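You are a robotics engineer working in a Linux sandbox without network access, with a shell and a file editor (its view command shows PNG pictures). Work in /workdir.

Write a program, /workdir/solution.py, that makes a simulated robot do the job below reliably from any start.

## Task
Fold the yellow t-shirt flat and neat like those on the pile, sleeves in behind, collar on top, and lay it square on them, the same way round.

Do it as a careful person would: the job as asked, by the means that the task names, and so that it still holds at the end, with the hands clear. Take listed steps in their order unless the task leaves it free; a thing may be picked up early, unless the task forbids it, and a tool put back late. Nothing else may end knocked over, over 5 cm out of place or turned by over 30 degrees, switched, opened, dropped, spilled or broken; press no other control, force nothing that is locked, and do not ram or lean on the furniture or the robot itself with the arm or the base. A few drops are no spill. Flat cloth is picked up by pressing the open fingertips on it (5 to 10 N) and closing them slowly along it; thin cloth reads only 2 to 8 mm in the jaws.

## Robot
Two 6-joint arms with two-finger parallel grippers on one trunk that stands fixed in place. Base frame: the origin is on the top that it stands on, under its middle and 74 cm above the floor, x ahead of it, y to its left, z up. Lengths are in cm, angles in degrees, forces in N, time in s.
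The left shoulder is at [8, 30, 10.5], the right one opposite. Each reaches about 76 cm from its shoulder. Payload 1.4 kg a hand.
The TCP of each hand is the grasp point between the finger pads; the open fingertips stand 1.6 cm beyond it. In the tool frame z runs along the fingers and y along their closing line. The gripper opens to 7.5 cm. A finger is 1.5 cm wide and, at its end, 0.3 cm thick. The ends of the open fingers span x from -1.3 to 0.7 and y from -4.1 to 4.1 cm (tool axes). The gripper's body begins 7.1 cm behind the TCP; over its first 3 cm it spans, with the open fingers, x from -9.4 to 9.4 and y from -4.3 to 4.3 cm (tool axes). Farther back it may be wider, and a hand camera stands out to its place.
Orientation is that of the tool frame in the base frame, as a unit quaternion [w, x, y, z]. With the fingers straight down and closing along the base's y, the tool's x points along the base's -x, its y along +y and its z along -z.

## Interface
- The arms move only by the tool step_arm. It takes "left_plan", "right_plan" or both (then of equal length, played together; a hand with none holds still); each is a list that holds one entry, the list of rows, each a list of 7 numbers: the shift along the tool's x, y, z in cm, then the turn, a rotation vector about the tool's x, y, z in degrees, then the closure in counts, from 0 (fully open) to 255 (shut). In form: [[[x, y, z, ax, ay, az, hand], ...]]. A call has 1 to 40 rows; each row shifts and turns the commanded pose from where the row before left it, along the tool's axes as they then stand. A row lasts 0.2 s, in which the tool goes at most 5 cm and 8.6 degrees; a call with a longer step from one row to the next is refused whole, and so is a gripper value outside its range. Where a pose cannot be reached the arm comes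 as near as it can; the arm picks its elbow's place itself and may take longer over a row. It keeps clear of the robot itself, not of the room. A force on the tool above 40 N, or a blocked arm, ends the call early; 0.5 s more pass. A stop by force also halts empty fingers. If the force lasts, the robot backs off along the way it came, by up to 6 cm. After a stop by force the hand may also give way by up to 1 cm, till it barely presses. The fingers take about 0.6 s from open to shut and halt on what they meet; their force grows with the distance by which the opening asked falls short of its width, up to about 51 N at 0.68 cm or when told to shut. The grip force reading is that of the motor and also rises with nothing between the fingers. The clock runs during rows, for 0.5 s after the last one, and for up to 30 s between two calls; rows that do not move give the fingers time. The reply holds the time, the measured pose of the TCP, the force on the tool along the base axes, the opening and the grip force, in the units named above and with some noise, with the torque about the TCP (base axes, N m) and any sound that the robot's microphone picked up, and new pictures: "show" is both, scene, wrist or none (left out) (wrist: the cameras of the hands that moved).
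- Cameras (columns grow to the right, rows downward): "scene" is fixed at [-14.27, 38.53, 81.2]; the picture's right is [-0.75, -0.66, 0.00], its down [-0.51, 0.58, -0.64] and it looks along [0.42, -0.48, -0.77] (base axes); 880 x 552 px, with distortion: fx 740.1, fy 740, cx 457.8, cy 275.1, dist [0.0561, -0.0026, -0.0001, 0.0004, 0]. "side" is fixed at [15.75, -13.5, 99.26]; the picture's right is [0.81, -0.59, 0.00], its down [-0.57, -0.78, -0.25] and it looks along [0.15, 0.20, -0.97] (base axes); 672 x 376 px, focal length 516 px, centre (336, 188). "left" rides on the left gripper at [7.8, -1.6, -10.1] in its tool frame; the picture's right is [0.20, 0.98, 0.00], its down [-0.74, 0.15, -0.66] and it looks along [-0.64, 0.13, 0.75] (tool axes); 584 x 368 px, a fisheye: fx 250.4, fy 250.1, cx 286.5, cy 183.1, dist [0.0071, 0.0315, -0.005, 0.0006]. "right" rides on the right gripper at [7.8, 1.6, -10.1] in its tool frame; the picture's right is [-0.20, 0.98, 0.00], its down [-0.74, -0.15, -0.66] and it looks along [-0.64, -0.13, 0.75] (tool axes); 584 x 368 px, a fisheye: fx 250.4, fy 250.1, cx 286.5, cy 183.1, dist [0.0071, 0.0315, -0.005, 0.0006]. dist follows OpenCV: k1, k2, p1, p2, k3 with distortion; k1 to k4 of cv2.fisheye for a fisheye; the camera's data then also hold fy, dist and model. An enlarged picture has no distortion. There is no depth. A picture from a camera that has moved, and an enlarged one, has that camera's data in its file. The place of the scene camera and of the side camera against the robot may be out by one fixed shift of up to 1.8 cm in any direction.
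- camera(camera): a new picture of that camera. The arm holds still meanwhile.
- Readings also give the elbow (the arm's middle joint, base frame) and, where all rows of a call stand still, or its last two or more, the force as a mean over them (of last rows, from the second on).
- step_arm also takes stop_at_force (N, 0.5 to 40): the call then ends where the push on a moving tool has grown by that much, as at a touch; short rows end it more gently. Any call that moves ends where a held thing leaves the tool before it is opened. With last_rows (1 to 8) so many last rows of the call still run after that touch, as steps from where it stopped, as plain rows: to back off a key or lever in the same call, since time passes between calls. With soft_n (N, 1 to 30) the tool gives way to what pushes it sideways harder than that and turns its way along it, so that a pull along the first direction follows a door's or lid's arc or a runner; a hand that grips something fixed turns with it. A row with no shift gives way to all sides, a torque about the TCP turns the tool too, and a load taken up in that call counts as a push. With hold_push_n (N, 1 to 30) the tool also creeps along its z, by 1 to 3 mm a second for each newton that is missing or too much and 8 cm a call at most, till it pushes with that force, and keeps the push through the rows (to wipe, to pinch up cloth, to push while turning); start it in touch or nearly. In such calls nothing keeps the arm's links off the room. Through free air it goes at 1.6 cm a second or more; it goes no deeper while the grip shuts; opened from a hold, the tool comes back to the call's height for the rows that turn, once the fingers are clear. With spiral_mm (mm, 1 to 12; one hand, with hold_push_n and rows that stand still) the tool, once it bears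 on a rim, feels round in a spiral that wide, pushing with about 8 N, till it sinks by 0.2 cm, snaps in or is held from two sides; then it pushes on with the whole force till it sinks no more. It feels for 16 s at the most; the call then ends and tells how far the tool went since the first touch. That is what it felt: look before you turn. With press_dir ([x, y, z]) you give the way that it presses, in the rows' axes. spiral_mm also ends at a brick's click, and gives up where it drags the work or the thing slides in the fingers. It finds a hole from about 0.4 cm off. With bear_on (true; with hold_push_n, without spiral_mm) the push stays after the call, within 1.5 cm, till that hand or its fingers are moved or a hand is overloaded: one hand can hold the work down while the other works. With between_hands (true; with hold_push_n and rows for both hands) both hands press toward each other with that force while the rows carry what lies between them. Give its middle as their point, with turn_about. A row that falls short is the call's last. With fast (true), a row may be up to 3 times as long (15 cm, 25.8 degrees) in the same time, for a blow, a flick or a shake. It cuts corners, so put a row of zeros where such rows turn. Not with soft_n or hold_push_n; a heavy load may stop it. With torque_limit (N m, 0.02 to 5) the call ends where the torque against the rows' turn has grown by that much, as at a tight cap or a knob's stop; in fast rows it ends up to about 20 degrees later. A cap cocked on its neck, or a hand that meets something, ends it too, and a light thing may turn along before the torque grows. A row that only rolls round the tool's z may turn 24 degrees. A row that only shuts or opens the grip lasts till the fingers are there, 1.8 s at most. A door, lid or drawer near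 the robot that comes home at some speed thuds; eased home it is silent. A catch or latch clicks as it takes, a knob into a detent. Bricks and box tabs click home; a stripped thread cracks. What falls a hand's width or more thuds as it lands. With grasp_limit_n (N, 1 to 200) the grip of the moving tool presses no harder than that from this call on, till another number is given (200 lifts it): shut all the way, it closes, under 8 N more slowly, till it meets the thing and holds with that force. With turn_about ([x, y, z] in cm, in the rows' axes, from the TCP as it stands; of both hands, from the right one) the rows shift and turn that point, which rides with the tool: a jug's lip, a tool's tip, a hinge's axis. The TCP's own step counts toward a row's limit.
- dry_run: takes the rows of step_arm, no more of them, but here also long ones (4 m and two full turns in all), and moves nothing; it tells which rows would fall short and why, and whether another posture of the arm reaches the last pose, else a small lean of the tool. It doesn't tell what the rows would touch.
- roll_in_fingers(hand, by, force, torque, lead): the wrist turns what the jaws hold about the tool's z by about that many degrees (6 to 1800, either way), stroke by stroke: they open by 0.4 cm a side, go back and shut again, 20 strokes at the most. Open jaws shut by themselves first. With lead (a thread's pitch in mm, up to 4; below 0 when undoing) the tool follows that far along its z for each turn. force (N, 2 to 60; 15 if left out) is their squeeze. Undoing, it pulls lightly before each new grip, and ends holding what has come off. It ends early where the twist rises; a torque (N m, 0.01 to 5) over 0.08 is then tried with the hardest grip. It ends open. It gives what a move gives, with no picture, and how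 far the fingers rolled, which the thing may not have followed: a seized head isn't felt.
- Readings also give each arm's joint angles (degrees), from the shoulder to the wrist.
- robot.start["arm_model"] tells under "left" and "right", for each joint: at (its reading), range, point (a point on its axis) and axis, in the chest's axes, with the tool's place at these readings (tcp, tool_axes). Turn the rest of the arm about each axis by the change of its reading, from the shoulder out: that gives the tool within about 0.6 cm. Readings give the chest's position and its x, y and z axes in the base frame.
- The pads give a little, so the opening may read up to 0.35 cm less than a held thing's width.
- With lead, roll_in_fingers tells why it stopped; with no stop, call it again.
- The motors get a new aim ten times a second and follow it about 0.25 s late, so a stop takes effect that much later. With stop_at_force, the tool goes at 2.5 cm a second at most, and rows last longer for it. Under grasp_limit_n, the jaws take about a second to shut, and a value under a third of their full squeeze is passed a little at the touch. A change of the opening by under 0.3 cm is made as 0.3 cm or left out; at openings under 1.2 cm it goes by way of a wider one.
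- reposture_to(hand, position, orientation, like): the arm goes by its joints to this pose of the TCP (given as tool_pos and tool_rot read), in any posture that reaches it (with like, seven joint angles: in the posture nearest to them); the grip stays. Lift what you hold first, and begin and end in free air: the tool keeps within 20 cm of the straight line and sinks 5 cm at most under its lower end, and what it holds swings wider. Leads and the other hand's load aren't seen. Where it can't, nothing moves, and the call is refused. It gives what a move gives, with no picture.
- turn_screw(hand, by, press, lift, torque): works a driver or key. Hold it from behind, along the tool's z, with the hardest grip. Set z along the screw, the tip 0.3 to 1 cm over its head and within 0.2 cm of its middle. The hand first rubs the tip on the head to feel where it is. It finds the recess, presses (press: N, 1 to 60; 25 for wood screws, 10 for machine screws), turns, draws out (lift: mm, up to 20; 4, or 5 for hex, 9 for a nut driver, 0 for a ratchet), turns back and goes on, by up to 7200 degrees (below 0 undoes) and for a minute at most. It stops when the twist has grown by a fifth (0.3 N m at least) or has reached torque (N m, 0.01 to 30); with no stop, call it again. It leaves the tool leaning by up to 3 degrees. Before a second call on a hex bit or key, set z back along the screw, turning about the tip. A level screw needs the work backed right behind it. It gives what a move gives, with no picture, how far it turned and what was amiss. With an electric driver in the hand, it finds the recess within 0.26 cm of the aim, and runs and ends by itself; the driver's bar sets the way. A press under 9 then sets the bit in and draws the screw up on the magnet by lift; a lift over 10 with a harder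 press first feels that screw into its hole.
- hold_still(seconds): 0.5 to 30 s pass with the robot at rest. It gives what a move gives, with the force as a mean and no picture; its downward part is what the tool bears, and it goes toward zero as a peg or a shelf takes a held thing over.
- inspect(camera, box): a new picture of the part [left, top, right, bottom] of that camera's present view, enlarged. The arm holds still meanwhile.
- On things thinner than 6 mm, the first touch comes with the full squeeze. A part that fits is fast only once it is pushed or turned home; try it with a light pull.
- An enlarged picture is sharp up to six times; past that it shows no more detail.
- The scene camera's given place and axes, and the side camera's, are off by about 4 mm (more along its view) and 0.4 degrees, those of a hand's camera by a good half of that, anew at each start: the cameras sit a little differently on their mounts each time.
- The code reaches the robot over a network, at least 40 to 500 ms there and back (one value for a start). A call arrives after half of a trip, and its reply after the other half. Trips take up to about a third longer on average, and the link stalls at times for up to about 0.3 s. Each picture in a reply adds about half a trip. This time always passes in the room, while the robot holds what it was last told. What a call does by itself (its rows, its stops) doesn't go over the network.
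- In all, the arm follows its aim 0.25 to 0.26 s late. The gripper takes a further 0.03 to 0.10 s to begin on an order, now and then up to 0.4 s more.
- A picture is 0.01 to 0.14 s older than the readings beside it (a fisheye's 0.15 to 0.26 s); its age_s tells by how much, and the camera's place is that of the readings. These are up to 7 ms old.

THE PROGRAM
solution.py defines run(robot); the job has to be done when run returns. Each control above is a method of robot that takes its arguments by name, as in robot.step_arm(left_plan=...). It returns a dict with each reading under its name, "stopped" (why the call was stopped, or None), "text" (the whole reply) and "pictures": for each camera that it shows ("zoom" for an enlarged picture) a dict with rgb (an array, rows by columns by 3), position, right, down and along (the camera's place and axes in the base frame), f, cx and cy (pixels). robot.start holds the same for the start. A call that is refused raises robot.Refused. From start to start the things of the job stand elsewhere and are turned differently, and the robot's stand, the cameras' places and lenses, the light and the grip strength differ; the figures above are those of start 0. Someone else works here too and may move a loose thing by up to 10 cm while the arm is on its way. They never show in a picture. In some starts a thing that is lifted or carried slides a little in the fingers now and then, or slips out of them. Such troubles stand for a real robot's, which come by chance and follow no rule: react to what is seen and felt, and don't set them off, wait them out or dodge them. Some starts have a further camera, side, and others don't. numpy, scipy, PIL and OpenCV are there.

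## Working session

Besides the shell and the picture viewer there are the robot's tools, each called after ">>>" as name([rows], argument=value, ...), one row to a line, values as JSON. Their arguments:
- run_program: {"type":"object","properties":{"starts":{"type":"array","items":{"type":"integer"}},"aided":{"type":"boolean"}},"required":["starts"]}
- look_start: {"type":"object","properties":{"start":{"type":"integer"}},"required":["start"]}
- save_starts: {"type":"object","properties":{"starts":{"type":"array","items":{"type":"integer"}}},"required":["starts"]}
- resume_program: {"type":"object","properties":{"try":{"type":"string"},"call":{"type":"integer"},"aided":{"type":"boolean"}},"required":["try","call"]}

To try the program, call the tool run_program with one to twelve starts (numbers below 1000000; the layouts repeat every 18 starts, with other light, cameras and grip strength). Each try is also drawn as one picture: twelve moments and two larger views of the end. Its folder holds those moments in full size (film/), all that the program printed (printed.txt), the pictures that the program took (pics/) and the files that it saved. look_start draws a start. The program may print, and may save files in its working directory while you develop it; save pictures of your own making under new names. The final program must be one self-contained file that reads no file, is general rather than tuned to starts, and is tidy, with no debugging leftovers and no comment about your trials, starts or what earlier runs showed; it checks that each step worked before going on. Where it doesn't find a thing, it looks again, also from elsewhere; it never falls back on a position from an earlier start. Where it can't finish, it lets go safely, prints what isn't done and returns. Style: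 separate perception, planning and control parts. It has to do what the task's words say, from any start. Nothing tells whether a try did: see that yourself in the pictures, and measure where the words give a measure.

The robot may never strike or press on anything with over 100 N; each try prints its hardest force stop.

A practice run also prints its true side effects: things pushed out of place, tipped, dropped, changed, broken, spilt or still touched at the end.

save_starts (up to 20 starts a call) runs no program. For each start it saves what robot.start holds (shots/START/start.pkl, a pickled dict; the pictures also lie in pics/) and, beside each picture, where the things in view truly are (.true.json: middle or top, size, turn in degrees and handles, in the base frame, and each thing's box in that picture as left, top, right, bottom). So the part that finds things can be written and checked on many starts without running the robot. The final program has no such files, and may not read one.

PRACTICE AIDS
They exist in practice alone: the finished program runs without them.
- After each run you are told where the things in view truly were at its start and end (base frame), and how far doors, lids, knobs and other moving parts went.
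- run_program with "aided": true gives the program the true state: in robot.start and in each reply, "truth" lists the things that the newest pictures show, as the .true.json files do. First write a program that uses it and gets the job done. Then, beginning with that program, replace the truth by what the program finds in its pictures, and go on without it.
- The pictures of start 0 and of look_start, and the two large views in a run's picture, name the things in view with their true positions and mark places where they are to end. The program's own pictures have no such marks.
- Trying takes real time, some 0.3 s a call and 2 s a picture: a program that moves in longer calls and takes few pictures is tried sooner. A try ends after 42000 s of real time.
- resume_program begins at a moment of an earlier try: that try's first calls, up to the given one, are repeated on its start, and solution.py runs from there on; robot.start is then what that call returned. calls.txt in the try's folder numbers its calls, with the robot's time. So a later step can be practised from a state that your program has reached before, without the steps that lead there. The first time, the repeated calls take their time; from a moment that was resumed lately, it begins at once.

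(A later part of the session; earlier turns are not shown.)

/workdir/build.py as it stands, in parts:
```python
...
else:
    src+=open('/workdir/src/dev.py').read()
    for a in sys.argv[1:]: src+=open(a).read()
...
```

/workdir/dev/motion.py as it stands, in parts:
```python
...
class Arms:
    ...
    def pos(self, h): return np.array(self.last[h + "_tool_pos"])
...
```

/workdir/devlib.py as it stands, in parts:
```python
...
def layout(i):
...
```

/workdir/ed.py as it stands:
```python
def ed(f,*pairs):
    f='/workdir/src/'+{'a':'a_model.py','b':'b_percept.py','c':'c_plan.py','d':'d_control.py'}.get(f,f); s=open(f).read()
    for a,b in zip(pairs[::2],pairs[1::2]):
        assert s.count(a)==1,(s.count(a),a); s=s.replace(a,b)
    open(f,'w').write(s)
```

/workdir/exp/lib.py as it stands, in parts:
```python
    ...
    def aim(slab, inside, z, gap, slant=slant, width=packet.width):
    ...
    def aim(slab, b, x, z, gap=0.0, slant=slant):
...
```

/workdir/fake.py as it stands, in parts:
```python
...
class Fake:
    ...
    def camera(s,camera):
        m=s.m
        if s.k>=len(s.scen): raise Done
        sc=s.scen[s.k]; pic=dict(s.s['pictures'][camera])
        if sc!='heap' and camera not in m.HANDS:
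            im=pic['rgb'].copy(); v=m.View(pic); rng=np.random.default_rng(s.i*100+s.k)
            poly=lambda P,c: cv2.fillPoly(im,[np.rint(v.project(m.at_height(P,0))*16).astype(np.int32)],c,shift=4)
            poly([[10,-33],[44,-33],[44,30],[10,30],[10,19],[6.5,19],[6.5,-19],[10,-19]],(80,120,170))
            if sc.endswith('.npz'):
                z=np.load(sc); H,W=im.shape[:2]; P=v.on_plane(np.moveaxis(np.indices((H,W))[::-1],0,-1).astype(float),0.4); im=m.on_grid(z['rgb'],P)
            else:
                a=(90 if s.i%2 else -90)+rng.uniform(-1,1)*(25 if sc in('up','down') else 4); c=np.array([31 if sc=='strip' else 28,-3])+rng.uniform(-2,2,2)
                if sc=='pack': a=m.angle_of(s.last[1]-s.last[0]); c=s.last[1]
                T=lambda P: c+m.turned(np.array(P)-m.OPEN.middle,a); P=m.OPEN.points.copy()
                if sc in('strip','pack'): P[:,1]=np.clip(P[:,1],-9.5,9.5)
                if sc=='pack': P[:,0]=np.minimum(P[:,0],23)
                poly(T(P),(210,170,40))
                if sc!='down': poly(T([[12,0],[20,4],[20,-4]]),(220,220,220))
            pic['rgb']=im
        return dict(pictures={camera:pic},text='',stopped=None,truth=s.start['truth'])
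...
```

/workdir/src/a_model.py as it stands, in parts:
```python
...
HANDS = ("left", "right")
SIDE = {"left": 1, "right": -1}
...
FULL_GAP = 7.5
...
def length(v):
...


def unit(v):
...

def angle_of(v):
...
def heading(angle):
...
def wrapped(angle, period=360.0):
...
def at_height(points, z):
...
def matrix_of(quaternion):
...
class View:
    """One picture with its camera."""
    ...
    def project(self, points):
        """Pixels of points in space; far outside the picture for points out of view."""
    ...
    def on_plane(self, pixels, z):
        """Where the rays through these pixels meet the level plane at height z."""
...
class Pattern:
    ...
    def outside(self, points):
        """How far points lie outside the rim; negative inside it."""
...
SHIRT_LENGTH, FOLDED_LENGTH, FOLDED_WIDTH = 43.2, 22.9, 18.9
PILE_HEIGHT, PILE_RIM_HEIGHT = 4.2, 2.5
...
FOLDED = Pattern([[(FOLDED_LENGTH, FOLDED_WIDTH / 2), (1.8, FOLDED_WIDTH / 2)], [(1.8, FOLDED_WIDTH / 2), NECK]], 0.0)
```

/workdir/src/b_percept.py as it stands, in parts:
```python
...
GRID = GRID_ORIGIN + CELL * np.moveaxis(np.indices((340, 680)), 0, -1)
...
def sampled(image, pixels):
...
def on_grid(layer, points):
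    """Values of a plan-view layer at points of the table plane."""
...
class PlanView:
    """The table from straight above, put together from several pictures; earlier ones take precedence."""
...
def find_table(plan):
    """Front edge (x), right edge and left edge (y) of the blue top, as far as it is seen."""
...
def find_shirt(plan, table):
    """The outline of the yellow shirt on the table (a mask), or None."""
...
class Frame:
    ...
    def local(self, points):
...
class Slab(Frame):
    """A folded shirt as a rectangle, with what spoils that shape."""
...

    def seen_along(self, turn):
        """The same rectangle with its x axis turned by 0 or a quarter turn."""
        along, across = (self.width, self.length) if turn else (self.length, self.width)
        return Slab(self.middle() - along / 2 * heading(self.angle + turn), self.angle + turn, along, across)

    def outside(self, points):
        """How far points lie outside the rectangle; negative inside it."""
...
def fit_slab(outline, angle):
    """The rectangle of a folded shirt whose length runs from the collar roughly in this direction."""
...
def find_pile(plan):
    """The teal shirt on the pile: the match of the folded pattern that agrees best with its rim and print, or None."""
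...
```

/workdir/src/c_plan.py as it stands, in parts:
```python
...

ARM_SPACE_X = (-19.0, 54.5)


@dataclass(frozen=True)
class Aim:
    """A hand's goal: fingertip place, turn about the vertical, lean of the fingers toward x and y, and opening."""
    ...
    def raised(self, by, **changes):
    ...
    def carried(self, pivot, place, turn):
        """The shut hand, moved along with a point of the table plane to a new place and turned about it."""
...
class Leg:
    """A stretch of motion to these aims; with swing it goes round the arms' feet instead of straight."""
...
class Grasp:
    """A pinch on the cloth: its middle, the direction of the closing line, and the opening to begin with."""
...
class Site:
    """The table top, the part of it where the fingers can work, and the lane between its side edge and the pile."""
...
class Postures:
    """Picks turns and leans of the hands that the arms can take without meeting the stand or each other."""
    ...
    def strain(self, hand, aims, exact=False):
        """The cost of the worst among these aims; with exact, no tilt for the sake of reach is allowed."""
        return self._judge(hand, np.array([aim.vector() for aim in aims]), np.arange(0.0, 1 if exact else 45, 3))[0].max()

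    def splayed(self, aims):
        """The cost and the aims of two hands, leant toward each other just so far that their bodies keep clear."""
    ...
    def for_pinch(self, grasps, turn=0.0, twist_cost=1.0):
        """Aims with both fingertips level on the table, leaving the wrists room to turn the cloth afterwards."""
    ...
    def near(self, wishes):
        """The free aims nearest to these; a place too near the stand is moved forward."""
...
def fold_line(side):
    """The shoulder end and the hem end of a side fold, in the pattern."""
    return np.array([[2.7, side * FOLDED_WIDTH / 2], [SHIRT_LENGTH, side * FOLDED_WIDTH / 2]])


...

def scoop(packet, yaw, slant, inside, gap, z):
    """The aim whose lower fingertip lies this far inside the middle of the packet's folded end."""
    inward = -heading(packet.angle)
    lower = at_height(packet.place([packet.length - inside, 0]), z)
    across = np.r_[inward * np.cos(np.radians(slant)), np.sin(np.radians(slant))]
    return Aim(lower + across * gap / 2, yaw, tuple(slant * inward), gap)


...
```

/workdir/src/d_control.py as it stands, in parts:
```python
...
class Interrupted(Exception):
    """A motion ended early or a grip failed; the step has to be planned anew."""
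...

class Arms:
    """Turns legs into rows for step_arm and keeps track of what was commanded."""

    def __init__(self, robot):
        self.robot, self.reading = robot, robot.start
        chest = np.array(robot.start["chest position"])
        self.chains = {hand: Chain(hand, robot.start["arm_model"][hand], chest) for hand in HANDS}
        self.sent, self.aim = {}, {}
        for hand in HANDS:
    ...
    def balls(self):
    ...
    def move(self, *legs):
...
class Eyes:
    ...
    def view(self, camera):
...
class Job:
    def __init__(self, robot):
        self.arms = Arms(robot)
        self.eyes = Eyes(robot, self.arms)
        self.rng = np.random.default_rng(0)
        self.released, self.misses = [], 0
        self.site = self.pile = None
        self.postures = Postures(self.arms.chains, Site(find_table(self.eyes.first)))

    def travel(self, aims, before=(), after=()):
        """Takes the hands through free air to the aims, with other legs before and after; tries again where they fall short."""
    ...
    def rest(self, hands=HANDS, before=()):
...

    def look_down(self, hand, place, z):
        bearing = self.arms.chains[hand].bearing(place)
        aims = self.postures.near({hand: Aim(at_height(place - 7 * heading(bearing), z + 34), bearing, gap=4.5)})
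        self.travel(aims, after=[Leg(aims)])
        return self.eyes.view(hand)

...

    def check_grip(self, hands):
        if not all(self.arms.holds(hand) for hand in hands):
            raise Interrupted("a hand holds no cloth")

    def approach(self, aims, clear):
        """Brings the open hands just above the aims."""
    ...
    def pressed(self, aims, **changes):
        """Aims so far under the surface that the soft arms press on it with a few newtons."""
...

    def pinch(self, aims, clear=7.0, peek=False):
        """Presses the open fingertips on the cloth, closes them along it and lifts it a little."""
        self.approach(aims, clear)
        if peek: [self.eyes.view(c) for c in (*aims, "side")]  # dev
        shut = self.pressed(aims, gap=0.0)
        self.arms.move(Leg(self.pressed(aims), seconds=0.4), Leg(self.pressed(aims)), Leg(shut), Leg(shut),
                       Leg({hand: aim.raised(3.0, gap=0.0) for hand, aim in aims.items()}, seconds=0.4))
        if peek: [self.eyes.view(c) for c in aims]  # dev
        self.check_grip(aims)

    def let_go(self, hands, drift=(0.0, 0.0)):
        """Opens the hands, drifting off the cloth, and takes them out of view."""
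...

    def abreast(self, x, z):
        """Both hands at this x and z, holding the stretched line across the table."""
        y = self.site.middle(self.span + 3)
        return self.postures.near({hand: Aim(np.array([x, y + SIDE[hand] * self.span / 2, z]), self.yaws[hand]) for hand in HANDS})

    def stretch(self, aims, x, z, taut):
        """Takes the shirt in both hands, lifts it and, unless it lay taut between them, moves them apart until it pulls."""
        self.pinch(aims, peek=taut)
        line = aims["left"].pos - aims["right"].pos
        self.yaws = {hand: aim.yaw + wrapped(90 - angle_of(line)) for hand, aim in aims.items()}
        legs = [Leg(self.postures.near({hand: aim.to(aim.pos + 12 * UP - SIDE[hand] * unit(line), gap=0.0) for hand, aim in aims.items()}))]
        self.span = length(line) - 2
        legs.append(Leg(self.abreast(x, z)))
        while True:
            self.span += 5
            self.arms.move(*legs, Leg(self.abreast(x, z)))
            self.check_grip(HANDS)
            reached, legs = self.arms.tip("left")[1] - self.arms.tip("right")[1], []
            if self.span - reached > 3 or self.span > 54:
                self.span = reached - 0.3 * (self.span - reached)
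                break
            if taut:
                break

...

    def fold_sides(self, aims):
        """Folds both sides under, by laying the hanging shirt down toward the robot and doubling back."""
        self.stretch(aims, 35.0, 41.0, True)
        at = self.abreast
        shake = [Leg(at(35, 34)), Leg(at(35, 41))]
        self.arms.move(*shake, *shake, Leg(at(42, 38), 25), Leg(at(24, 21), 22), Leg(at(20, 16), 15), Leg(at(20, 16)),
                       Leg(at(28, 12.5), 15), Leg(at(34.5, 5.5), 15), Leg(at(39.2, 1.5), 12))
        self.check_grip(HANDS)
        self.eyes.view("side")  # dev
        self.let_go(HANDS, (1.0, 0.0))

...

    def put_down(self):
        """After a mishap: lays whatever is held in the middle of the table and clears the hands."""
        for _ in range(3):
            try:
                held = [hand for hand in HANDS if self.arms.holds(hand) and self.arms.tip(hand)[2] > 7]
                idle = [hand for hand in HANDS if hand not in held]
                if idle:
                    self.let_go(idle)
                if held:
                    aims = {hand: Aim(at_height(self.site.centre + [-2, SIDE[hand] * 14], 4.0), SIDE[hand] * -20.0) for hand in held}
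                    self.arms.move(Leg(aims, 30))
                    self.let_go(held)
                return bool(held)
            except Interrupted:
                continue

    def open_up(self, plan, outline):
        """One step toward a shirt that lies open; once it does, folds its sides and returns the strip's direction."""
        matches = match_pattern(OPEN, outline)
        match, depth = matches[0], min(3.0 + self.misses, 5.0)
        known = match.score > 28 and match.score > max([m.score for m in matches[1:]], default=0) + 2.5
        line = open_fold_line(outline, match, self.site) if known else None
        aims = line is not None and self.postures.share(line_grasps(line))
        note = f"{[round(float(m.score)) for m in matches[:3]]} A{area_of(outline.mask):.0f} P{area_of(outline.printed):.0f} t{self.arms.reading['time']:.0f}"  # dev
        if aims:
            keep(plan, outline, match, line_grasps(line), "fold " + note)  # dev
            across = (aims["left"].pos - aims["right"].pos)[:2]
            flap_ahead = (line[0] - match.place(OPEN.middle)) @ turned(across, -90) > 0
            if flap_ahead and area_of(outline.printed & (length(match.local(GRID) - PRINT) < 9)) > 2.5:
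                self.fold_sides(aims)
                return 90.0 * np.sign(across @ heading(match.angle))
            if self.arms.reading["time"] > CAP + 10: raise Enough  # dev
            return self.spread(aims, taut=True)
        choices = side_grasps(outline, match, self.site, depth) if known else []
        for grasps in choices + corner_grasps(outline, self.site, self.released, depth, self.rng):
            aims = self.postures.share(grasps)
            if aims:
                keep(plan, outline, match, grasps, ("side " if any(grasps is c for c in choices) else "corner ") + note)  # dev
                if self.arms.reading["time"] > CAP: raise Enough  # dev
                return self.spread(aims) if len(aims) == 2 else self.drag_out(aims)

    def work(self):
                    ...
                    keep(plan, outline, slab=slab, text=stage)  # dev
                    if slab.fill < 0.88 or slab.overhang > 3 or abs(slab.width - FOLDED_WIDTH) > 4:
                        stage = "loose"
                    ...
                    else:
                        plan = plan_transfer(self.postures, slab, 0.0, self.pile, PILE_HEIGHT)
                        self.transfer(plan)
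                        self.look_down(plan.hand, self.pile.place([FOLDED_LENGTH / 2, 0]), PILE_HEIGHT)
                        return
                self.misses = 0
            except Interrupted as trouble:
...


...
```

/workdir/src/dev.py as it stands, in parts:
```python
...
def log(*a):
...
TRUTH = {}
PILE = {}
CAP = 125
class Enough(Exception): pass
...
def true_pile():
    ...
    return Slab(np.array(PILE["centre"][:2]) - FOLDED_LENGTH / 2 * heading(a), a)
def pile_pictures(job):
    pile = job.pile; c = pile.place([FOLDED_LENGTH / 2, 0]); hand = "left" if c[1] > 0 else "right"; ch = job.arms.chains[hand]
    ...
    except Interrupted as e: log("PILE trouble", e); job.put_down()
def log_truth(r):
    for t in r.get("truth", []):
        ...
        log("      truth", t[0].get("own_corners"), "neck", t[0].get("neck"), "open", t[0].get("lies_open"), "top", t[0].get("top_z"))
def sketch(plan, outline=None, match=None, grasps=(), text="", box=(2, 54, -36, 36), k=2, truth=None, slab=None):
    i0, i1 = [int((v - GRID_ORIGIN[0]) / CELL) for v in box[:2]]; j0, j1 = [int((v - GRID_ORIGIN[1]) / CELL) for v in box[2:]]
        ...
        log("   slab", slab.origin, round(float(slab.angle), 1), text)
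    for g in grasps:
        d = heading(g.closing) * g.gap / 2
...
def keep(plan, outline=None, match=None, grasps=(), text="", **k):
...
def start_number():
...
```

View /workdir/tmp/a.jpg

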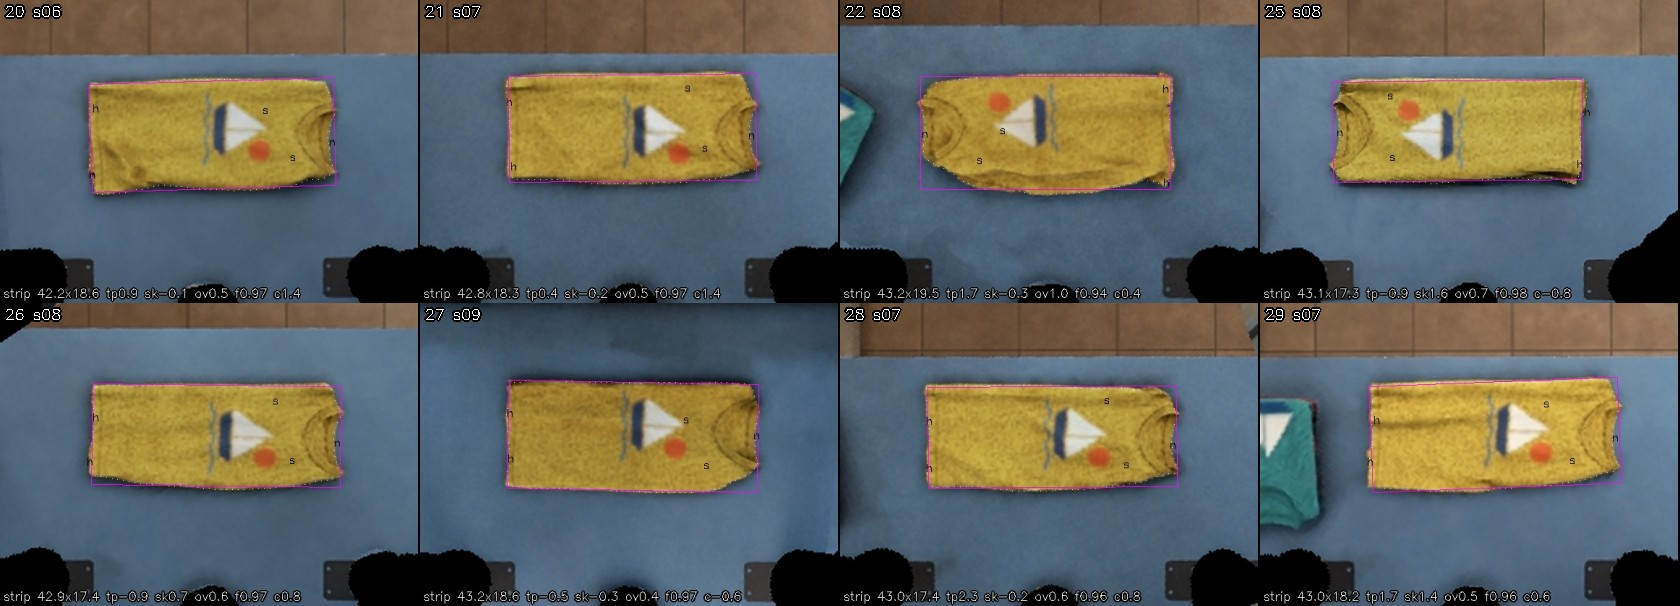

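```bash
cd /workdir && cat > tmp/e.py <<'E'
from ed import ed
s=open('src/c_plan.py').read()
s=s[:s.index('def scoop(')]+'''def across_collar(chain, slab, quarter, x, z, slant=0.0, gap=0.0):
    """An aim over a folded shirt's middle line, x from its collar end, that closes along that line and slants toward its fold."""
    bearing = chain.bearing(slab.place([HOLD, 0]))
    yaw = bearing + wrapped(slab.angle + quarter - bearing)
    return Aim(at_height(slab.place([x, 0]), z), yaw, tuple(slant * heading(slab.angle)), gap)


@dataclass
class Transfer:
    """How one hand takes the folded shirt by its collar end, and lays it down elsewhere."""
    hand: str
    quarter: float
    cost: float
    taking: list
    lifting: list
    laying: list
    leaving: list


def transfer_by(postures, hand, quarter, packet, pile):
    chain, hang = postures.chains[hand], packet.length - HOLD
    goal = replace(packet, origin=pile.place([(pile.length - packet.length) / 2, 0]), angle=pile.angle)

    def on_goal(x, up, slant, gap=0.0):
        options = [across_collar(chain, goal, quarter, x, PILE_HEIGHT + up, slant + change, gap) for change in range(-30, 31, 10)]
        costs = [postures.strain(hand, [aim], exact=up < 3) + 0.4 * abs(change) for aim, change in zip(options, range(-30, 31, 10))]
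        return min(costs), options[np.argmin(costs)]

    taking = [across_collar(chain, packet, quarter, *stop) for stop in ((HOLD - FULL_GAP / 2, 0.4, 6, FULL_GAP), (HOLD, 0.5, 6))]
    lifting = [across_collar(chain, packet, quarter, *stop) for stop in ((HOLD + 3, 10, 6), (HOLD + 9, hang - 1), (HOLD + hang - 2, hang + 7))]
    arc = [(packet.length - 1 - (hang - 1) * np.sin(np.radians(turn)), 1.2 + (hang - 2) * np.cos(np.radians(turn)), turn / 4)
           for turn in (0, 25, 50, 70, 90)]
    costs, aims = zip(*(on_goal(*stop) for stop in [(packet.length - 1, hang + 3, 0), *arc, (HOLD - 3, 2.8, 10, 6), (HOLD - 3, 8, 5, 6)]))
    cost = postures.strain(hand, taking, exact=True) + postures.strain(hand, lifting) + np.mean(costs)
    return Transfer(hand, quarter, cost, taking, lifting, aims[:-2], aims[-2:])


def plan_transfer(postures, packet, pile, ways=tuple(itertools.product(HANDS, (90, -90)))):
    """The best transfer of the packet onto the pile, or None."""
    plans = [transfer_by(postures, hand, quarter, packet, pile) for hand, quarter in ways]
    return min((plan for plan in plans if plan.cost < np.inf), key=lambda plan: plan.cost, default=None)


def halving_courses(postures, site, strip, crease, pile):
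    """Ways to lift a strip by its crease and lay it down doubled where a hand can take it on: (cost, stops), best first."""
    middle, found = strip.place([crease, 0]), []
    ways = [(hand, quarter) for hand, quarter in itertools.product(HANDS, (90, -90))
            if postures.strain(hand, [across_collar(postures.chains[hand], pile, quarter, HOLD, PILE_HEIGHT)], exact=True) < np.inf]
    for turn, dx, dy in itertools.product(range(-60, 61, 15), range(-12, 10, 3), range(-12, 13, 6)):
        top, ahead = middle + [dx, dy], heading(strip.angle + turn)
        packet = Slab(top + 4.5 * ahead, strip.angle + turn, crease + 1, strip.width)
        corners = packet.place([[-5, 0], [0, packet.width / 2], [0, -packet.width / 2], [crease, packet.width / 2], [crease, -packet.width / 2]])
        if not on_grid(site.free, corners).all():
            continue
        onward = min((postures.strain(hand, [across_collar(postures.chains[hand], packet, quarter + error, x, 0.4, 6)
                                             for error in (-8, 8) for x in (0, HOLD + 3)], exact=True) for hand, quarter in ways), default=np.inf)
        stops = [(middle + moved * (top - middle), z, share * turn) for z, share, moved in ((8, 0, 0), (14, 0.1, 0), (20, 0.5, 0.15), (22.5, 0.8, 0.6))]
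        stops += [(top + run * ahead, z, turn) for run, z in ((0, 23), (3, 19.5), (9, 15), (15, 10), (19.5, 6), (22.5, 2))]
        found.append((min(onward, 500) + 0.15 * abs(turn) + 0.7 * np.hypot(dx, dy), stops))
    return sorted(found, key=lambda course: course[0])


def plan_halving(postures, site, strip, pile):
    """Pinches on the strip's middle line, and the hands' course that lays it down with the collar half on top; or None."""
    crease = strip.length / 2 - 0.3
    middle = strip.place([crease, 0])
    grasps = [Grasp(strip.place([crease, side * (strip.width / 2 - 3.5)]), strip.angle, 6.0) for side in (1, -1)]
    pinches = [postures.for_pinch(dict(zip(hands, grasps)), twist_cost=3.0) for hands in (HANDS, HANDS[::-1])]
    best, plan = np.inf, None
    for (extra, stops), (cost, aims) in itertools.product(halving_courses(postures, site, strip, crease, pile)[:60], pinches):
        cost, path = cost + extra, []
        for place, z, turn in stops:
            if cost >= best:
                break
            strain, stop = postures.splayed({hand: aim.carried(middle, at_height(place, z), turn) for hand, aim in aims.items()})
            cost, path = cost + 0.2 * strain, path + [stop]
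        if cost < best:
            best, plan = cost, (aims, path)
    return plan
'''
open('src/c_plan.py','w').write(s)
ed('c','ARM_SPACE_X = (-19.0, 54.5)\n','ARM_SPACE_X = (-19.0, 54.5)\nHOLD = 7.0  # A folded shirt is carried by a pinch this far from its collar end.\n',
'[[2.7, side * FOLDED_WIDTH / 2], [SHIRT_LENGTH, side * FOLDED_WIDTH / 2]]','[[2.4, side * 8.5], [SHIRT_LENGTH, side * 8.5]]',
'1 if exact else 45, 3','1 if exact else 61, 3')
ed('b','''    def seen_along(self, turn):
        """The same rectangle with its x axis turned by 0 or a quarter turn."""
        along, across = (self.width, self.length) if turn else (self.length, self.width)
        return Slab(self.middle() - along / 2 * heading(self.angle + turn), self.angle + turn, along, across)

''','')
E
PYTHONPATH=. python tmp/e.py; cat > tmp/p2.py <<'E'
exec(open('devlib.py').read())
for i in range(18):
    pile,site,post=layout(i)
    for a in (90,-90):
        y=site.middle(46); strip=Slab(np.array([31,y-np.sign(a)*21.6]),a,43.2,17.8); t0=time.time()
        p=plan_halving(post,site,strip,pile)
        if p is None: print(i,a,'NONE'); continue
        aims,path=p; c=lambda s:(s['left'].pos+s['right'].pos)[:2]/2; ang=angle_of(c(path[-1])-c(path[-2]))
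        pk=Slab(c(path[-1])-18*heading(ang),ang,22,20); t=plan_transfer(post,pk,pile)
        print(i,a,'near','L' if aims['left'].pos[0]<aims['right'].pos[0] else 'R','top',c(path[4]),'ang %.0f'%ang,'lean',[int(max(length(np.array(x.lean)) for x in s.values())) for s in path],'%.0fs'%(time.time()-t0),t and (t.hand,t.quarter,round(t.cost),[int(np.array(x.lean)@heading(pile.angle)) for x in t.laying+t.leaving]))
E
python tmp/p2.py
```

```text
0 90 near R top [40.  -0.3] ang 150 lean [45, 56, 57, 45, 45, 45, 45, 45, 45, 33] 2s ('left', 90, 8, [0, 0, 6, 12, 17, 22, 9, 4])
0 -90 near L top [34.   0.3] ang -120 lean [45, 62, 63, 63, 51, 57, 51, 45, 39, 33] 4s ('left', 90, 13, [0, 0, 6, 12, 17, 22, 9, 4])
1 90 near L top [22.  -3.3] ang 45 lean [43, 55, 49, 43, 37, 37, 37, 37, 37, 31] 3s ('left', -90, 10, [0, 0, 6, 12, 17, 22, 9, 4])
1 -90 near L top [34.   3.3] ang -120 lean [43, 55, 55, 43, 37, 37, 37, 31, 25, 25] 3s ('left', 90, 12, [0, 0, 6, 12, 17, 22, 9, 4])
2 90 near R top [40.  -0.3] ang 150 lean [45, 56, 57, 45, 45, 45, 45, 45, 45, 33] 2s ('left', 90, 8, [0, 0, 6, 12, 17, 22, 10, 5])
2 -90 near L top [34.   0.3] ang -120 lean [45, 62, 63, 63, 51, 57, 51, 45, 39, 33] 3s ('left', 90, 13, [0, 0, 6, 12, 17, 22, 10, 5])
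3 90 near R top [34.  -0.3] ang 120 lean [45, 57, 63, 63, 51, 56, 51, 45, 39, 33] 4s ('left', -90, 20, [0, 0, 6, 12, 17, 22, 9, 4])
3 -90 near L top [34.   0.3] ang -120 lean [45, 57, 63, 63, 51, 57, 51, 45, 39, 33] 3s ('left', 90, 13, [0, 0, 6, 12, 17, 22, 9, 4])
4 90 near R top [40.  -2.3] ang 150 lean [51, 62, 45, 45, 45, 45, 45, 45, 45, 45] 2s ('left', 90, 8, [0, 0, 6, 12, 17, 22, 10, 5])
4 -90 near L top [34.   4.3] ang -105 lean [51, 63, 69, 69, 69, 63, 57, 45, 45, 51] 3s ('left', 90, 13, [0, 0, 6, 12, 17, 22, 10, 5])
5 90 near R top [40.  -0.3] ang 150 lean [45, 56, 57, 45, 45, 45, 45, 45, 45, 33] 2s ('left', 90, 8, [0, 0, 6, 12, 17, 22, 10, 5])
5 -90 near L top [34.   0.3] ang -120 lean [45, 57, 63, 63, 51, 56, 51, 45, 39, 33] 3s ('left', 90, 13, [0, 0, 6, 12, 17, 22, 10, 5])
6 90 near R top [40.  -0.3] ang 150 lean [45, 56, 57, 45, 45, 45, 45, 45, 45, 33] 2s ('left', 90, 8, [0, 0, 6, 12, 17, 22, 9, 4])
6 -90 near L top [34.   0.3] ang -120 lean [45, 56, 63, 63, 51, 57, 51, 45, 39, 33] 4s ('left', 90, 13, [0, 0, 6, 12, 17, 22, 9, 4])
7 90 near R top [40.  -0.3] ang 150 lean [45, 56, 57, 45, 45, 45, 45, 45, 45, 33] 2s ('left', 90, 8, [0, 0, 6, 12, 17, 22, 9, 4])
7 -90 near L top [34.   0.3] ang -120 lean [45, 62, 63, 63, 51, 57, 51, 45, 39, 33] 3s ('left', 90, 13, [0, 0, 6, 12, 17, 22, 9, 4])
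8 90 near R top [34.  -0.3] ang 120 lean [45, 57, 63, 63, 51, 57, 51, 45, 39, 33] 5s ('left', -90, 17, [0, 0, 6, 12, 17, 22, 9, 4])
8 -90 near L top [34.   0.3] ang -120 lean [45, 57, 63, 63, 51, 57, 51, 45, 39, 33] 5s ('left', 90, 13, [0, 0, 6, 12, 17, 22, 9, 4])
9 90 near L top [25.  -0.3] ang 45 lean [45, 57, 56, 51, 45, 45, 45, 45, 45, 45] 2s ('right', 90, 15, [0, 0, 6, 12, 17, 22, 10, 5])
9 -90 near L top [34.   0.3] ang -120 lean [45, 57, 63, 63, 51, 57, 51, 45, 39, 33] 5s ('right', 90, 9, [0, 0, 6, 12, 17, 22, 10, 5])
10 90 near R top [40.  -0.3] ang 150 lean [45, 56, 57, 45, 45, 45, 45, 45, 45, 33] 2s ('left', 90, 8, [0, 0, 6, 12, 17, 22, 9, 4])
10 -90 near L top [34.   0.3] ang -120 lean [45, 57, 63, 63, 51, 57, 51, 45, 39, 33] 3s ('left', 90, 13, [0, 0, 6, 12, 17, 22, 9, 4])
11 90 near L top [19.  -4.6] ang 45 lean [43, 55, 49, 37, 37, 37, 37, 37, 37, 31] 1s ('left', -90, 13, [0, 0, 6, 12, 17, 2, -10, 5])
11 -90 near L top [34.   2.1] ang -120 lean [43, 55, 55, 43, 37, 37, 43, 31, 31, 25] 2s ('left', 90, 14, [0, 0, 6, 12, 17, 22, 0, 5])
12 90 near R top [40.  -0.3] ang 150 lean [45, 56, 57, 45, 45, 45, 45, 45, 45, 33] 2s ('left', 90, 8, [0, 0, 6, 12, 17, 22, 10, 5])
12 -90 near L top [34.   0.3] ang -120 lean [45, 57, 63, 62, 51, 57, 51, 45, 39, 33] 3s ('left', 90, 13, [0, 0, 6, 12, 17, 22, 10, 5])
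13 90 near L top [31.  -7.3] ang 75 lean [49, 55, 61, 61, 67, 61, 49, 55, 43, 43] 2s ('left', -90, 7, [0, 0, 6, 12, 17, 22, 10, 5])
13 -90 near L top [34.  -0.7] ang -120 lean [49, 55, 61, 55, 49, 49, 43, 37, 37, 31] 2s ('left', 90, 15, [0, 0, 6, 12, 17, 22, 10, 5])
14 90 near R top [40.  -0.3] ang 150 lean [45, 56, 57, 45, 45, 45, 45, 45, 45, 33] 2s ('left', 90, 8, [0, 0, 6, 12, 17, 22, 10, 5])
14 -90 near L top [34.   0.3] ang -120 lean [45, 56, 63, 63, 51, 57, 51, 45, 39, 33] 5s ('left', 90, 13, [0, 0, 6, 12, 17, 22, 10, 5])
15 90 near R top [40.  -0.3] ang 150 lean [45, 56, 56, 44, 45, 45, 45, 45, 45, 33] 2s ('left', 90, 8, [0, 0, 6, 12, 17, 22, 10, 5])
15 -90 near L top [34.   0.3] ang -120 lean [45, 57, 63, 63, 50, 56, 50, 44, 38, 32] 3s ('left', 90, 13, [0, 0, 6, 12, 17, 22, 10, 5])
16 90 near L top [22.  -2.6] ang 45 lean [43, 55, 49, 37, 37, 37, 37, 37, 37, 31] 3s ('left', -90, 18, [0, 0, 6, 12, 17, 12, 0, 5])
16 -90 near L top [34.   4.1] ang -105 lean [51, 62, 69, 69, 69, 63, 57, 51, 45, 51] 3s ('left', 90, 14, [0, 0, 6, 12, 17, 22, 10, 5])
17 90 near R top [40.  -0.3] ang 150 lean [45, 56, 56, 44, 45, 45, 45, 45, 45, 33] 2s ('left', 90, 8, [0, 0, 6, 12, 17, 22, 10, 5])
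17 -90 near L top [34.   0.3] ang -120 lean [45, 56, 63, 63, 51, 56, 51, 45, 39, 33] 3s ('left', 90, 13, [0, 0, 6, 12, 17, 22, 10, 5])
```

```bash
cd /workdir && cat > tmp/e.py <<'E'
from ed import ed
s=open('src/d_control.py').read()
def cut(s,a,b,new): 
    i=s.index(a); j=s.index(b,i); return s[:i]+new+s[j:]
s=cut(s,'    def look_down(','    def check_grip(','''    def look_down(self, place, z, along=None, height=15.0):
        """The plan view at height z from the nearer hand's camera over a place, with the picture's long side along this direction."""
        hand = "left" if place[1] > 0 else "right"
        bearing = self.arms.chains[hand].bearing(place)
        yaw = bearing + (90 if along is None else wrapped(along - bearing))
        aims = self.postures.near({hand: Aim(at_height(place - 3 * heading(yaw), z + height), yaw, tuple(-15 * heading(yaw)), FULL_GAP)})
        self.travel(aims, after=[Leg(aims)])
        return PlanView([self.eyes.view(hand)], [], z)

    def locate_pile(self, guess, quarter=90):
        """Finds the pile with a hand's camera, starting from a rough placing of it, if there is one."""
        sweep = [self.arms.chains[hand].foot + 28 * heading(SIDE[hand] * bearing) for bearing in (65, 20, 105, -25) for hand in HANDS]
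        tries = 0
        while guess or sweep:
            place = guess.place(FOLDED.middle) if guess else sweep.pop(0)
            aligned = guess and guess.fit.mean() > 0.55
            plan = self.look_down(place, PILE_RIM_HEIGHT, guess.angle + quarter if aligned else None, 11.0 if aligned else 16.0)
            found = find_pile(plan)
            if found: keep_pile(plan, found)  # dev
            if found and found.fit.mean() > 0.6 and length(found.place(FOLDED.middle) - place) < 5:
                return found
            guess, tries = (found, tries + 1) if tries < 3 else (None, 0)
        raise Unfinished("the pile was not found")

    def survey(self):
        self.rest()
        views = [self.eyes.view(camera) for camera in self.eyes.shifts]
        self.edges = find_table(PlanView(views, self.arms.balls(), 0.0))
        plan = PlanView(views, self.arms.balls(), PILE_RIM_HEIGHT)
        if not find_pile(plan):
            plan = PlanView([self.eyes.view(hand) for hand in HANDS], [], PILE_RIM_HEIGHT)
        self.note_pile(self.locate_pile(find_pile(plan)))
        self.rest()
        log("site", self.site.front, self.site.lane, self.pile)  # dev

    def note_pile(self, match):
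        self.sighting, self.pile = match, Slab(match.origin, match.angle)
        self.site = Site(self.edges, self.pile)
        self.postures = Postures(self.arms.chains, self.site)

''')
s=cut(s,'    def abreast(','    def stretch(','''    def abreast(self, x, z, lead=0.0):
        """Both hands at this x and z, holding the stretched line across the table; with lead the left one is so much ahead."""
        middle, offset = np.array([x, self.site.middle(self.span + 3), z]), np.array([lead, self.span, 0]) / 2
        return self.postures.near({hand: Aim(middle + SIDE[hand] * offset, self.yaws[hand]) for hand in HANDS})

''')
s=cut(s,'    def fold_sides(','    def put_down(','''    def fold_sides(self, aims, direction):
        """Folds both sides under, by laying the hanging shirt down toward the robot and doubling back."""
        self.stretch(aims, 35.0, 41.0, True)
        at, lead = self.abreast, -2.0 * np.sign(direction)
        shake = [Leg(at(35, 34)), Leg(at(35, 41))]
        self.arms.move(*shake, *shake, Leg(at(42, 38), 25), Leg(at(24, 21), 22), Leg(at(20, 16), 15), Leg(at(20, 16)),
                       Leg(at(28, 12.5), 15), Leg(at(34, 5.5, lead / 2), 15), Leg(at(38.6, 1.5, lead), 12))
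        self.check_grip(HANDS)
        self.let_go(HANDS, (1.0, 0.0))

    def fold_in_half(self, strip):
        """Lifts the strip by its middle line and lays it down with the collar half on top. Returns the packet's direction."""
        plan = plan_halving(self.postures, self.site, strip, self.pile)
        if plan is None:
            raise Interrupted("the strip's middle is out of reach")
        aims, path = plan
        log("halving", [(*np.rint((p["left"].pos + p["right"].pos) / 2).astype(int).tolist(), *(int(length(np.array(a.lean))) for a in p.values())) for p in [aims] + path])  # dev
        self.pinch(aims)
        self.arms.move(*(Leg(stop, 20) for stop in path))
        self.check_grip(HANDS)
        ahead = unit((path[-1]["left"].pos - path[-2]["left"].pos)[:2])
        self.let_go(HANDS, 2.0 * ahead)
        return angle_of(ahead)

    def transfer(self, packet):
        """Carries the packet by its collar end, and lays it on the pile, folded end first."""
        plan = plan_transfer(self.postures, packet, self.pile)
        if plan:
            self.note_pile(self.locate_pile(self.sighting, plan.quarter))
            plan = plan_transfer(self.postures, packet, self.pile)
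        if plan is None:
            raise Interrupted("the folded shirt cannot be carried from where it lies")
        hand = plan.hand
        log("transfer", hand, plan.quarter, plan.cost)  # dev
        opened, shut = ({hand: aim} for aim in plan.taking)
        self.approach({hand: opened[hand].raised(2.0)}, 7.0)
        keep_hand(self, hand, packet, 1.6, "hover")  # dev
        self.arms.move(Leg(self.pressed(opened), seconds=0.6), Leg(self.pressed(opened)), Leg(self.pressed(shut), seconds=0.8),
                       Leg(self.pressed(shut)), Leg({hand: shut[hand].raised(2.5)}, seconds=0.4))
        self.eyes.view(hand)  # dev
        self.check_grip([hand])
        route = self.postures.route({**self.arms.aim, hand: plan.lifting[-1]}, {hand: plan.laying[0]})
        self.arms.move(*(Leg({hand: aim}, 14) for aim in plan.lifting), *(replace(leg, speed=20, seconds=1.8) for leg in route))
        self.eyes.view(hand)  # dev
        self.check_grip([hand])
        self.arms.move(*(Leg({hand: aim}, 12) for aim in plan.laying[1:]))
        self.eyes.view(hand)  # dev
        self.check_grip([hand])
        self.arms.move(*(Leg({hand: aim}, seconds=0.6) for aim in plan.leaving))
        after_laying(self, plan, packet)  # dev

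''')
open('src/d_control.py','w').write(s)
ed('d','''                self.fold_sides(aims)
                return 90.0 * np.sign(across @ heading(match.angle))
''','''                direction = 90.0 * np.sign(across @ heading(match.angle))
                self.fold_sides(aims, direction)
                return direction
''','''                        plan = plan_transfer(self.postures, slab, 0.0, self.pile, PILE_HEIGHT)
                        self.transfer(plan)
                        self.look_down(plan.hand, self.pile.place([FOLDED_LENGTH / 2, 0]), PILE_HEIGHT)
                        return
''','''                        return self.transfer(slab)
''','slab.fill < 0.88 or slab.overhang > 3 or abs(slab.width - FOLDED_WIDTH) > 4','slab.fill < 0.78 or slab.overhang > 3.5 or abs(slab.width - FOLDED_WIDTH) > 5 or self.misses > 2',
'''class Arms:''','''class Unfinished(Exception):
    """The job cannot be finished."""


class Arms:''','self.site = self.pile = None','self.edges = self.site = self.sighting = self.pile = None',
'def pinch(self, aims, clear=7.0, peek=False)','def pinch(self, aims, clear=7.0)',
'''        if peek: [self.eyes.view(c) for c in (*aims, "side")]  # dev\n''','',
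'''        if peek: [self.eyes.view(c) for c in aims]  # dev\n''','',', peek=taut','')
s=open('src/dev.py').read()
s=cut(s,'def pile_pictures','def log_truth','''def around(p, r=18):
    c = np.rint(p); return (c[0] - r, c[0] + r, c[1] - r, c[1] + r)
def keep_pile(plan, m):
    text = f"pile {m.score:.0f} {m.fit.mean():.2f}"
    if PILE: t = true_pile(); text += f" {t.local(m.place(FOLDED.middle)) - FOLDED.middle} {wrapped(m.angle - t.angle):.1f}"
    keep(plan, None, m, text=text, box=around(np.clip(m.place(FOLDED.middle), (-1, -66), (46, 66))))
def keep_plan(job, plan, ref, text):
    try:
        outline = find_shirt(plan, ref.outside(GRID) < 8); slab = fit_slab(outline, ref.angle)
        keep(plan, outline, slab=slab, text=f"{text} {ref.local(slab.middle()) - [ref.length / 2, 0]} {wrapped(slab.angle - ref.angle):.0f}", box=around(ref.middle()), k=3, also=ref)
    except Exception as e: log("keep_plan", repr(e))
def keep_hand(job, hand, ref, z, text):
    keep_plan(job, PlanView([job.eyes.view(hand)], [], z), ref, text)
def local_truth():
    if PILE:
        t = true_pile(); log("   ON PILE", t.local(np.array(TRUTH["own_corners"] + [TRUTH["neck"]])).round(1).tolist(), {k: v for k, v in TRUTH.items() if k not in ("name", "own_corners", "neck", "box")})
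def after_laying(job, plan, packet):
    hand, pile = plan.hand, job.pile; ch = job.arms.chains[hand]
    def see(text):
        keep_plan(job, job.look_down(pile.middle(), PILE_HEIGHT + 1.3, pile.angle + plan.quarter, 13), pile, text); local_truth()
    try:
        see("laid")
        A = lambda x, z, gap=6.0, q=0: job.postures.near({hand: across_collar(ch, pile, q, x, PILE_HEIGHT + z, 0, gap)})
        v = start_number() % 2; q = 0 if v else plan.quarter; gap = 7.5 if v else 0.0
        job.travel(A(11, 8, gap, q), after=[Leg(A(11, 0.8, gap, q), 12), Leg(A(1.5, 0.3, gap, q), 8), Leg(A(1.5, 7, gap, q), 15)])
        see("stroked")
        job.eyes.view("side")
    except Interrupted as e: log("TROUBLE after", e)
''')
s=s.replace('CAP = 125','CAP = 230').replace('truth=None, slab=None)','truth=None, slab=None, also=None)').replace('''    for g in grasps:''','''    if also is not None:
        cv2.polylines(im, [np.array([px(p) for p in also.place(np.array([[0, -.5], [1, -.5], [1, .5], [0, .5]]) * [also.length, also.width])])], True, (0, 255, 0), 1)
    for g in grasps:''')
open('src/dev.py','w').write(s)
ed('../fake.py','''        if sc!='heap' and camera not in m.HANDS:''','''        if camera in m.HANDS:
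            g=m.SIDE[camera]; R=m.matrix_of(s.s[camera+'_tool_rot']); A=np.array([[.2*g,.98,0],[-.74,.15*g,-.66],[-.64,.13*g,.75]])@R.T
            pic.update(position=s.s[camera+'_tool_pos']+R@[7.8,-1.6*g,-10.1],right=A[0],down=A[1],along=A[2]); v=m.View(pic)
            px=np.moveaxis(np.indices(pic['rgb'].shape[:2])[::-1],0,-1).astype(float)
            side=s.camera('side')['pictures']['side']; im=m.sampled(side['rgb'],m.View(side).project(m.at_height(v.on_plane(px,0),0))); im[im.max(-1)==0]=(80,120,170)
            t=[t for t in s.start['truth'] if 'teal' in t['name']][0]; a=t['yaw']-90; pile=m.Slab(np.array(t['centre'][:2])-11.45*m.heading(a),a)
            P=pile.local(v.on_plane(px,2.5)); o=m.FOLDED.outside(P); im[o<6]=(80,120,170); im[o<0]=(40,130,125); im[m.length(P-m.PRINT)<3.5]=(220,220,220)
            if sc=='piled': P=pile.local(v.on_plane(px,5.5)); im[m.FOLDED.outside(P)<0]=(210,170,40); im[m.length(P-m.PRINT)<3.5]=(220,220,220)
            pic['rgb']=im
        elif sc!='heap':''')
E
PYTHONPATH=. python tmp/e.py; python build.py; for s in 0 7 9; do python fake.py $s heap,up,strip,pack,piled; grep -E "^==|TROUBLE|halving|transfer|site" tmp/fake_start$s/log.txt | cut -c1-170; done
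```

```text
scenarios used up
== s01 pile 63 0.96 [-0.1  0.1] 0.0 []
site 50.5 (np.float64(-32.0), np.float64(32.0)) Slab(origin=array([12.5, 52. ]), angle=np.float64(357.0153690019845), length=22.9, width=18.9, taper=0.0, skew=0.0, overha
== s02 corner [20, 20, 20] A288 P0 t6 [(array([34.8, 13.5]), 151, 6.0)]
== s03 fold [84, 34, 32] A1488 P32 t17 [(array([39. , 11.5]), 1, 4.2), (array([ 39.4, -26.2]), 1, 4.2)]
== s04 strip []
halving [(31, -3, 0, 29, 14), (31, -3, 8, 41, 9), (31, -3, 14, 48, 14), (32, -3, 20, 54, 14), (34, 0, 22, 47, 15), (37, 3, 23, 42, 14), (35, 0, 20, 42, 14), (32, -5, 15, 
== s05 packet []
== s06 pile 63 0.96 [-0.   0.1] 0.0 []
transfer left 90 13.274999999999999
== s07 hover [-2.2 -0.5] 3 []
== s08 laid [-0.   0.1] 0 []
scenarios used up
== s01 pile 63 0.95 [-0.1 -0. ] -0.0 []
site 44.75 (np.float64(-32.0), np.float64(30.25)) Slab(origin=array([ 3.5, 55.4]), angle=np.float64(334.99791244176), length=22.9, width=18.9, taper=0.0, skew=0.0, overha
== s02 corner [22, 19, 19] A260 P0 t6 [(array([27.7, 16.4]), -150, 6.0)]
== s03 fold [78, 36, 28] A1387 P31 t17 [(array([ 28.5, -21. ]), 202, 4.2), (array([14.8, 13.7]), 202, 4.2)]
== s04 side [32, 27, 27] A798 P32 t30 [(array([ 37.1, -21.8]), 109, 5.0), (array([39.7, 17.7]), -138, 5.0)]
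== s05 corner [24, 24, 24] A416 P32 t45 [(array([40.6,  5.1]), -171, 5.0), (array([19.2, -9.1]), 46, 5.0)]
== s06 fold [80, 36, 30] A1425 P32 t63 [(array([ 37.3, -20. ]), 179, 4.2), (array([38.2, 17.4]), 179, 4.2)]
== s01 pile 50 0.62 [-0.2  0. ] 0.0 []
== s02 pile 63 0.95 [0.  0.1] 0.0 []
site 54.75 (np.float64(-32.0), np.float64(32.0)) Slab(origin=array([ 18.9, -54.2]), angle=np.float64(185.03157165024055), length=22.9, width=18.9, taper=0.0, skew=0.0, ov
== s03 corner [20, 20, 20] A255 P0 t10 [(array([ 29.6, -17.5]), 138, 6.0)]
== s04 fold [89, 35, 35] A1471 P33 t21 [(array([ 41.3, -18.7]), 191, 4.2), (array([33.9, 17.9]), 191, 4.2)]
== s05 strip []
halving [(32, -2, 0, 37, 7), (32, -2, 8, 49, 1), (32, -2, 14, 55, 7), (32, -2, 20, 55, 7), (29, -2, 22, 37, 13), (26, -2, 23, 37, 7), (29, 0, 20, 37, 7), (33, 4, 15, 37, 
== s06 packet []
== s07 pile 63 0.96 [0.  0.1] 0.1 []
transfer right 90 14.833877179661073
== s08 hover [-1.1 -1. ] -1 []
== s09 laid [-0.   0.4] -3 []
== s10 stroked [-0.   0.4] -3 []
```

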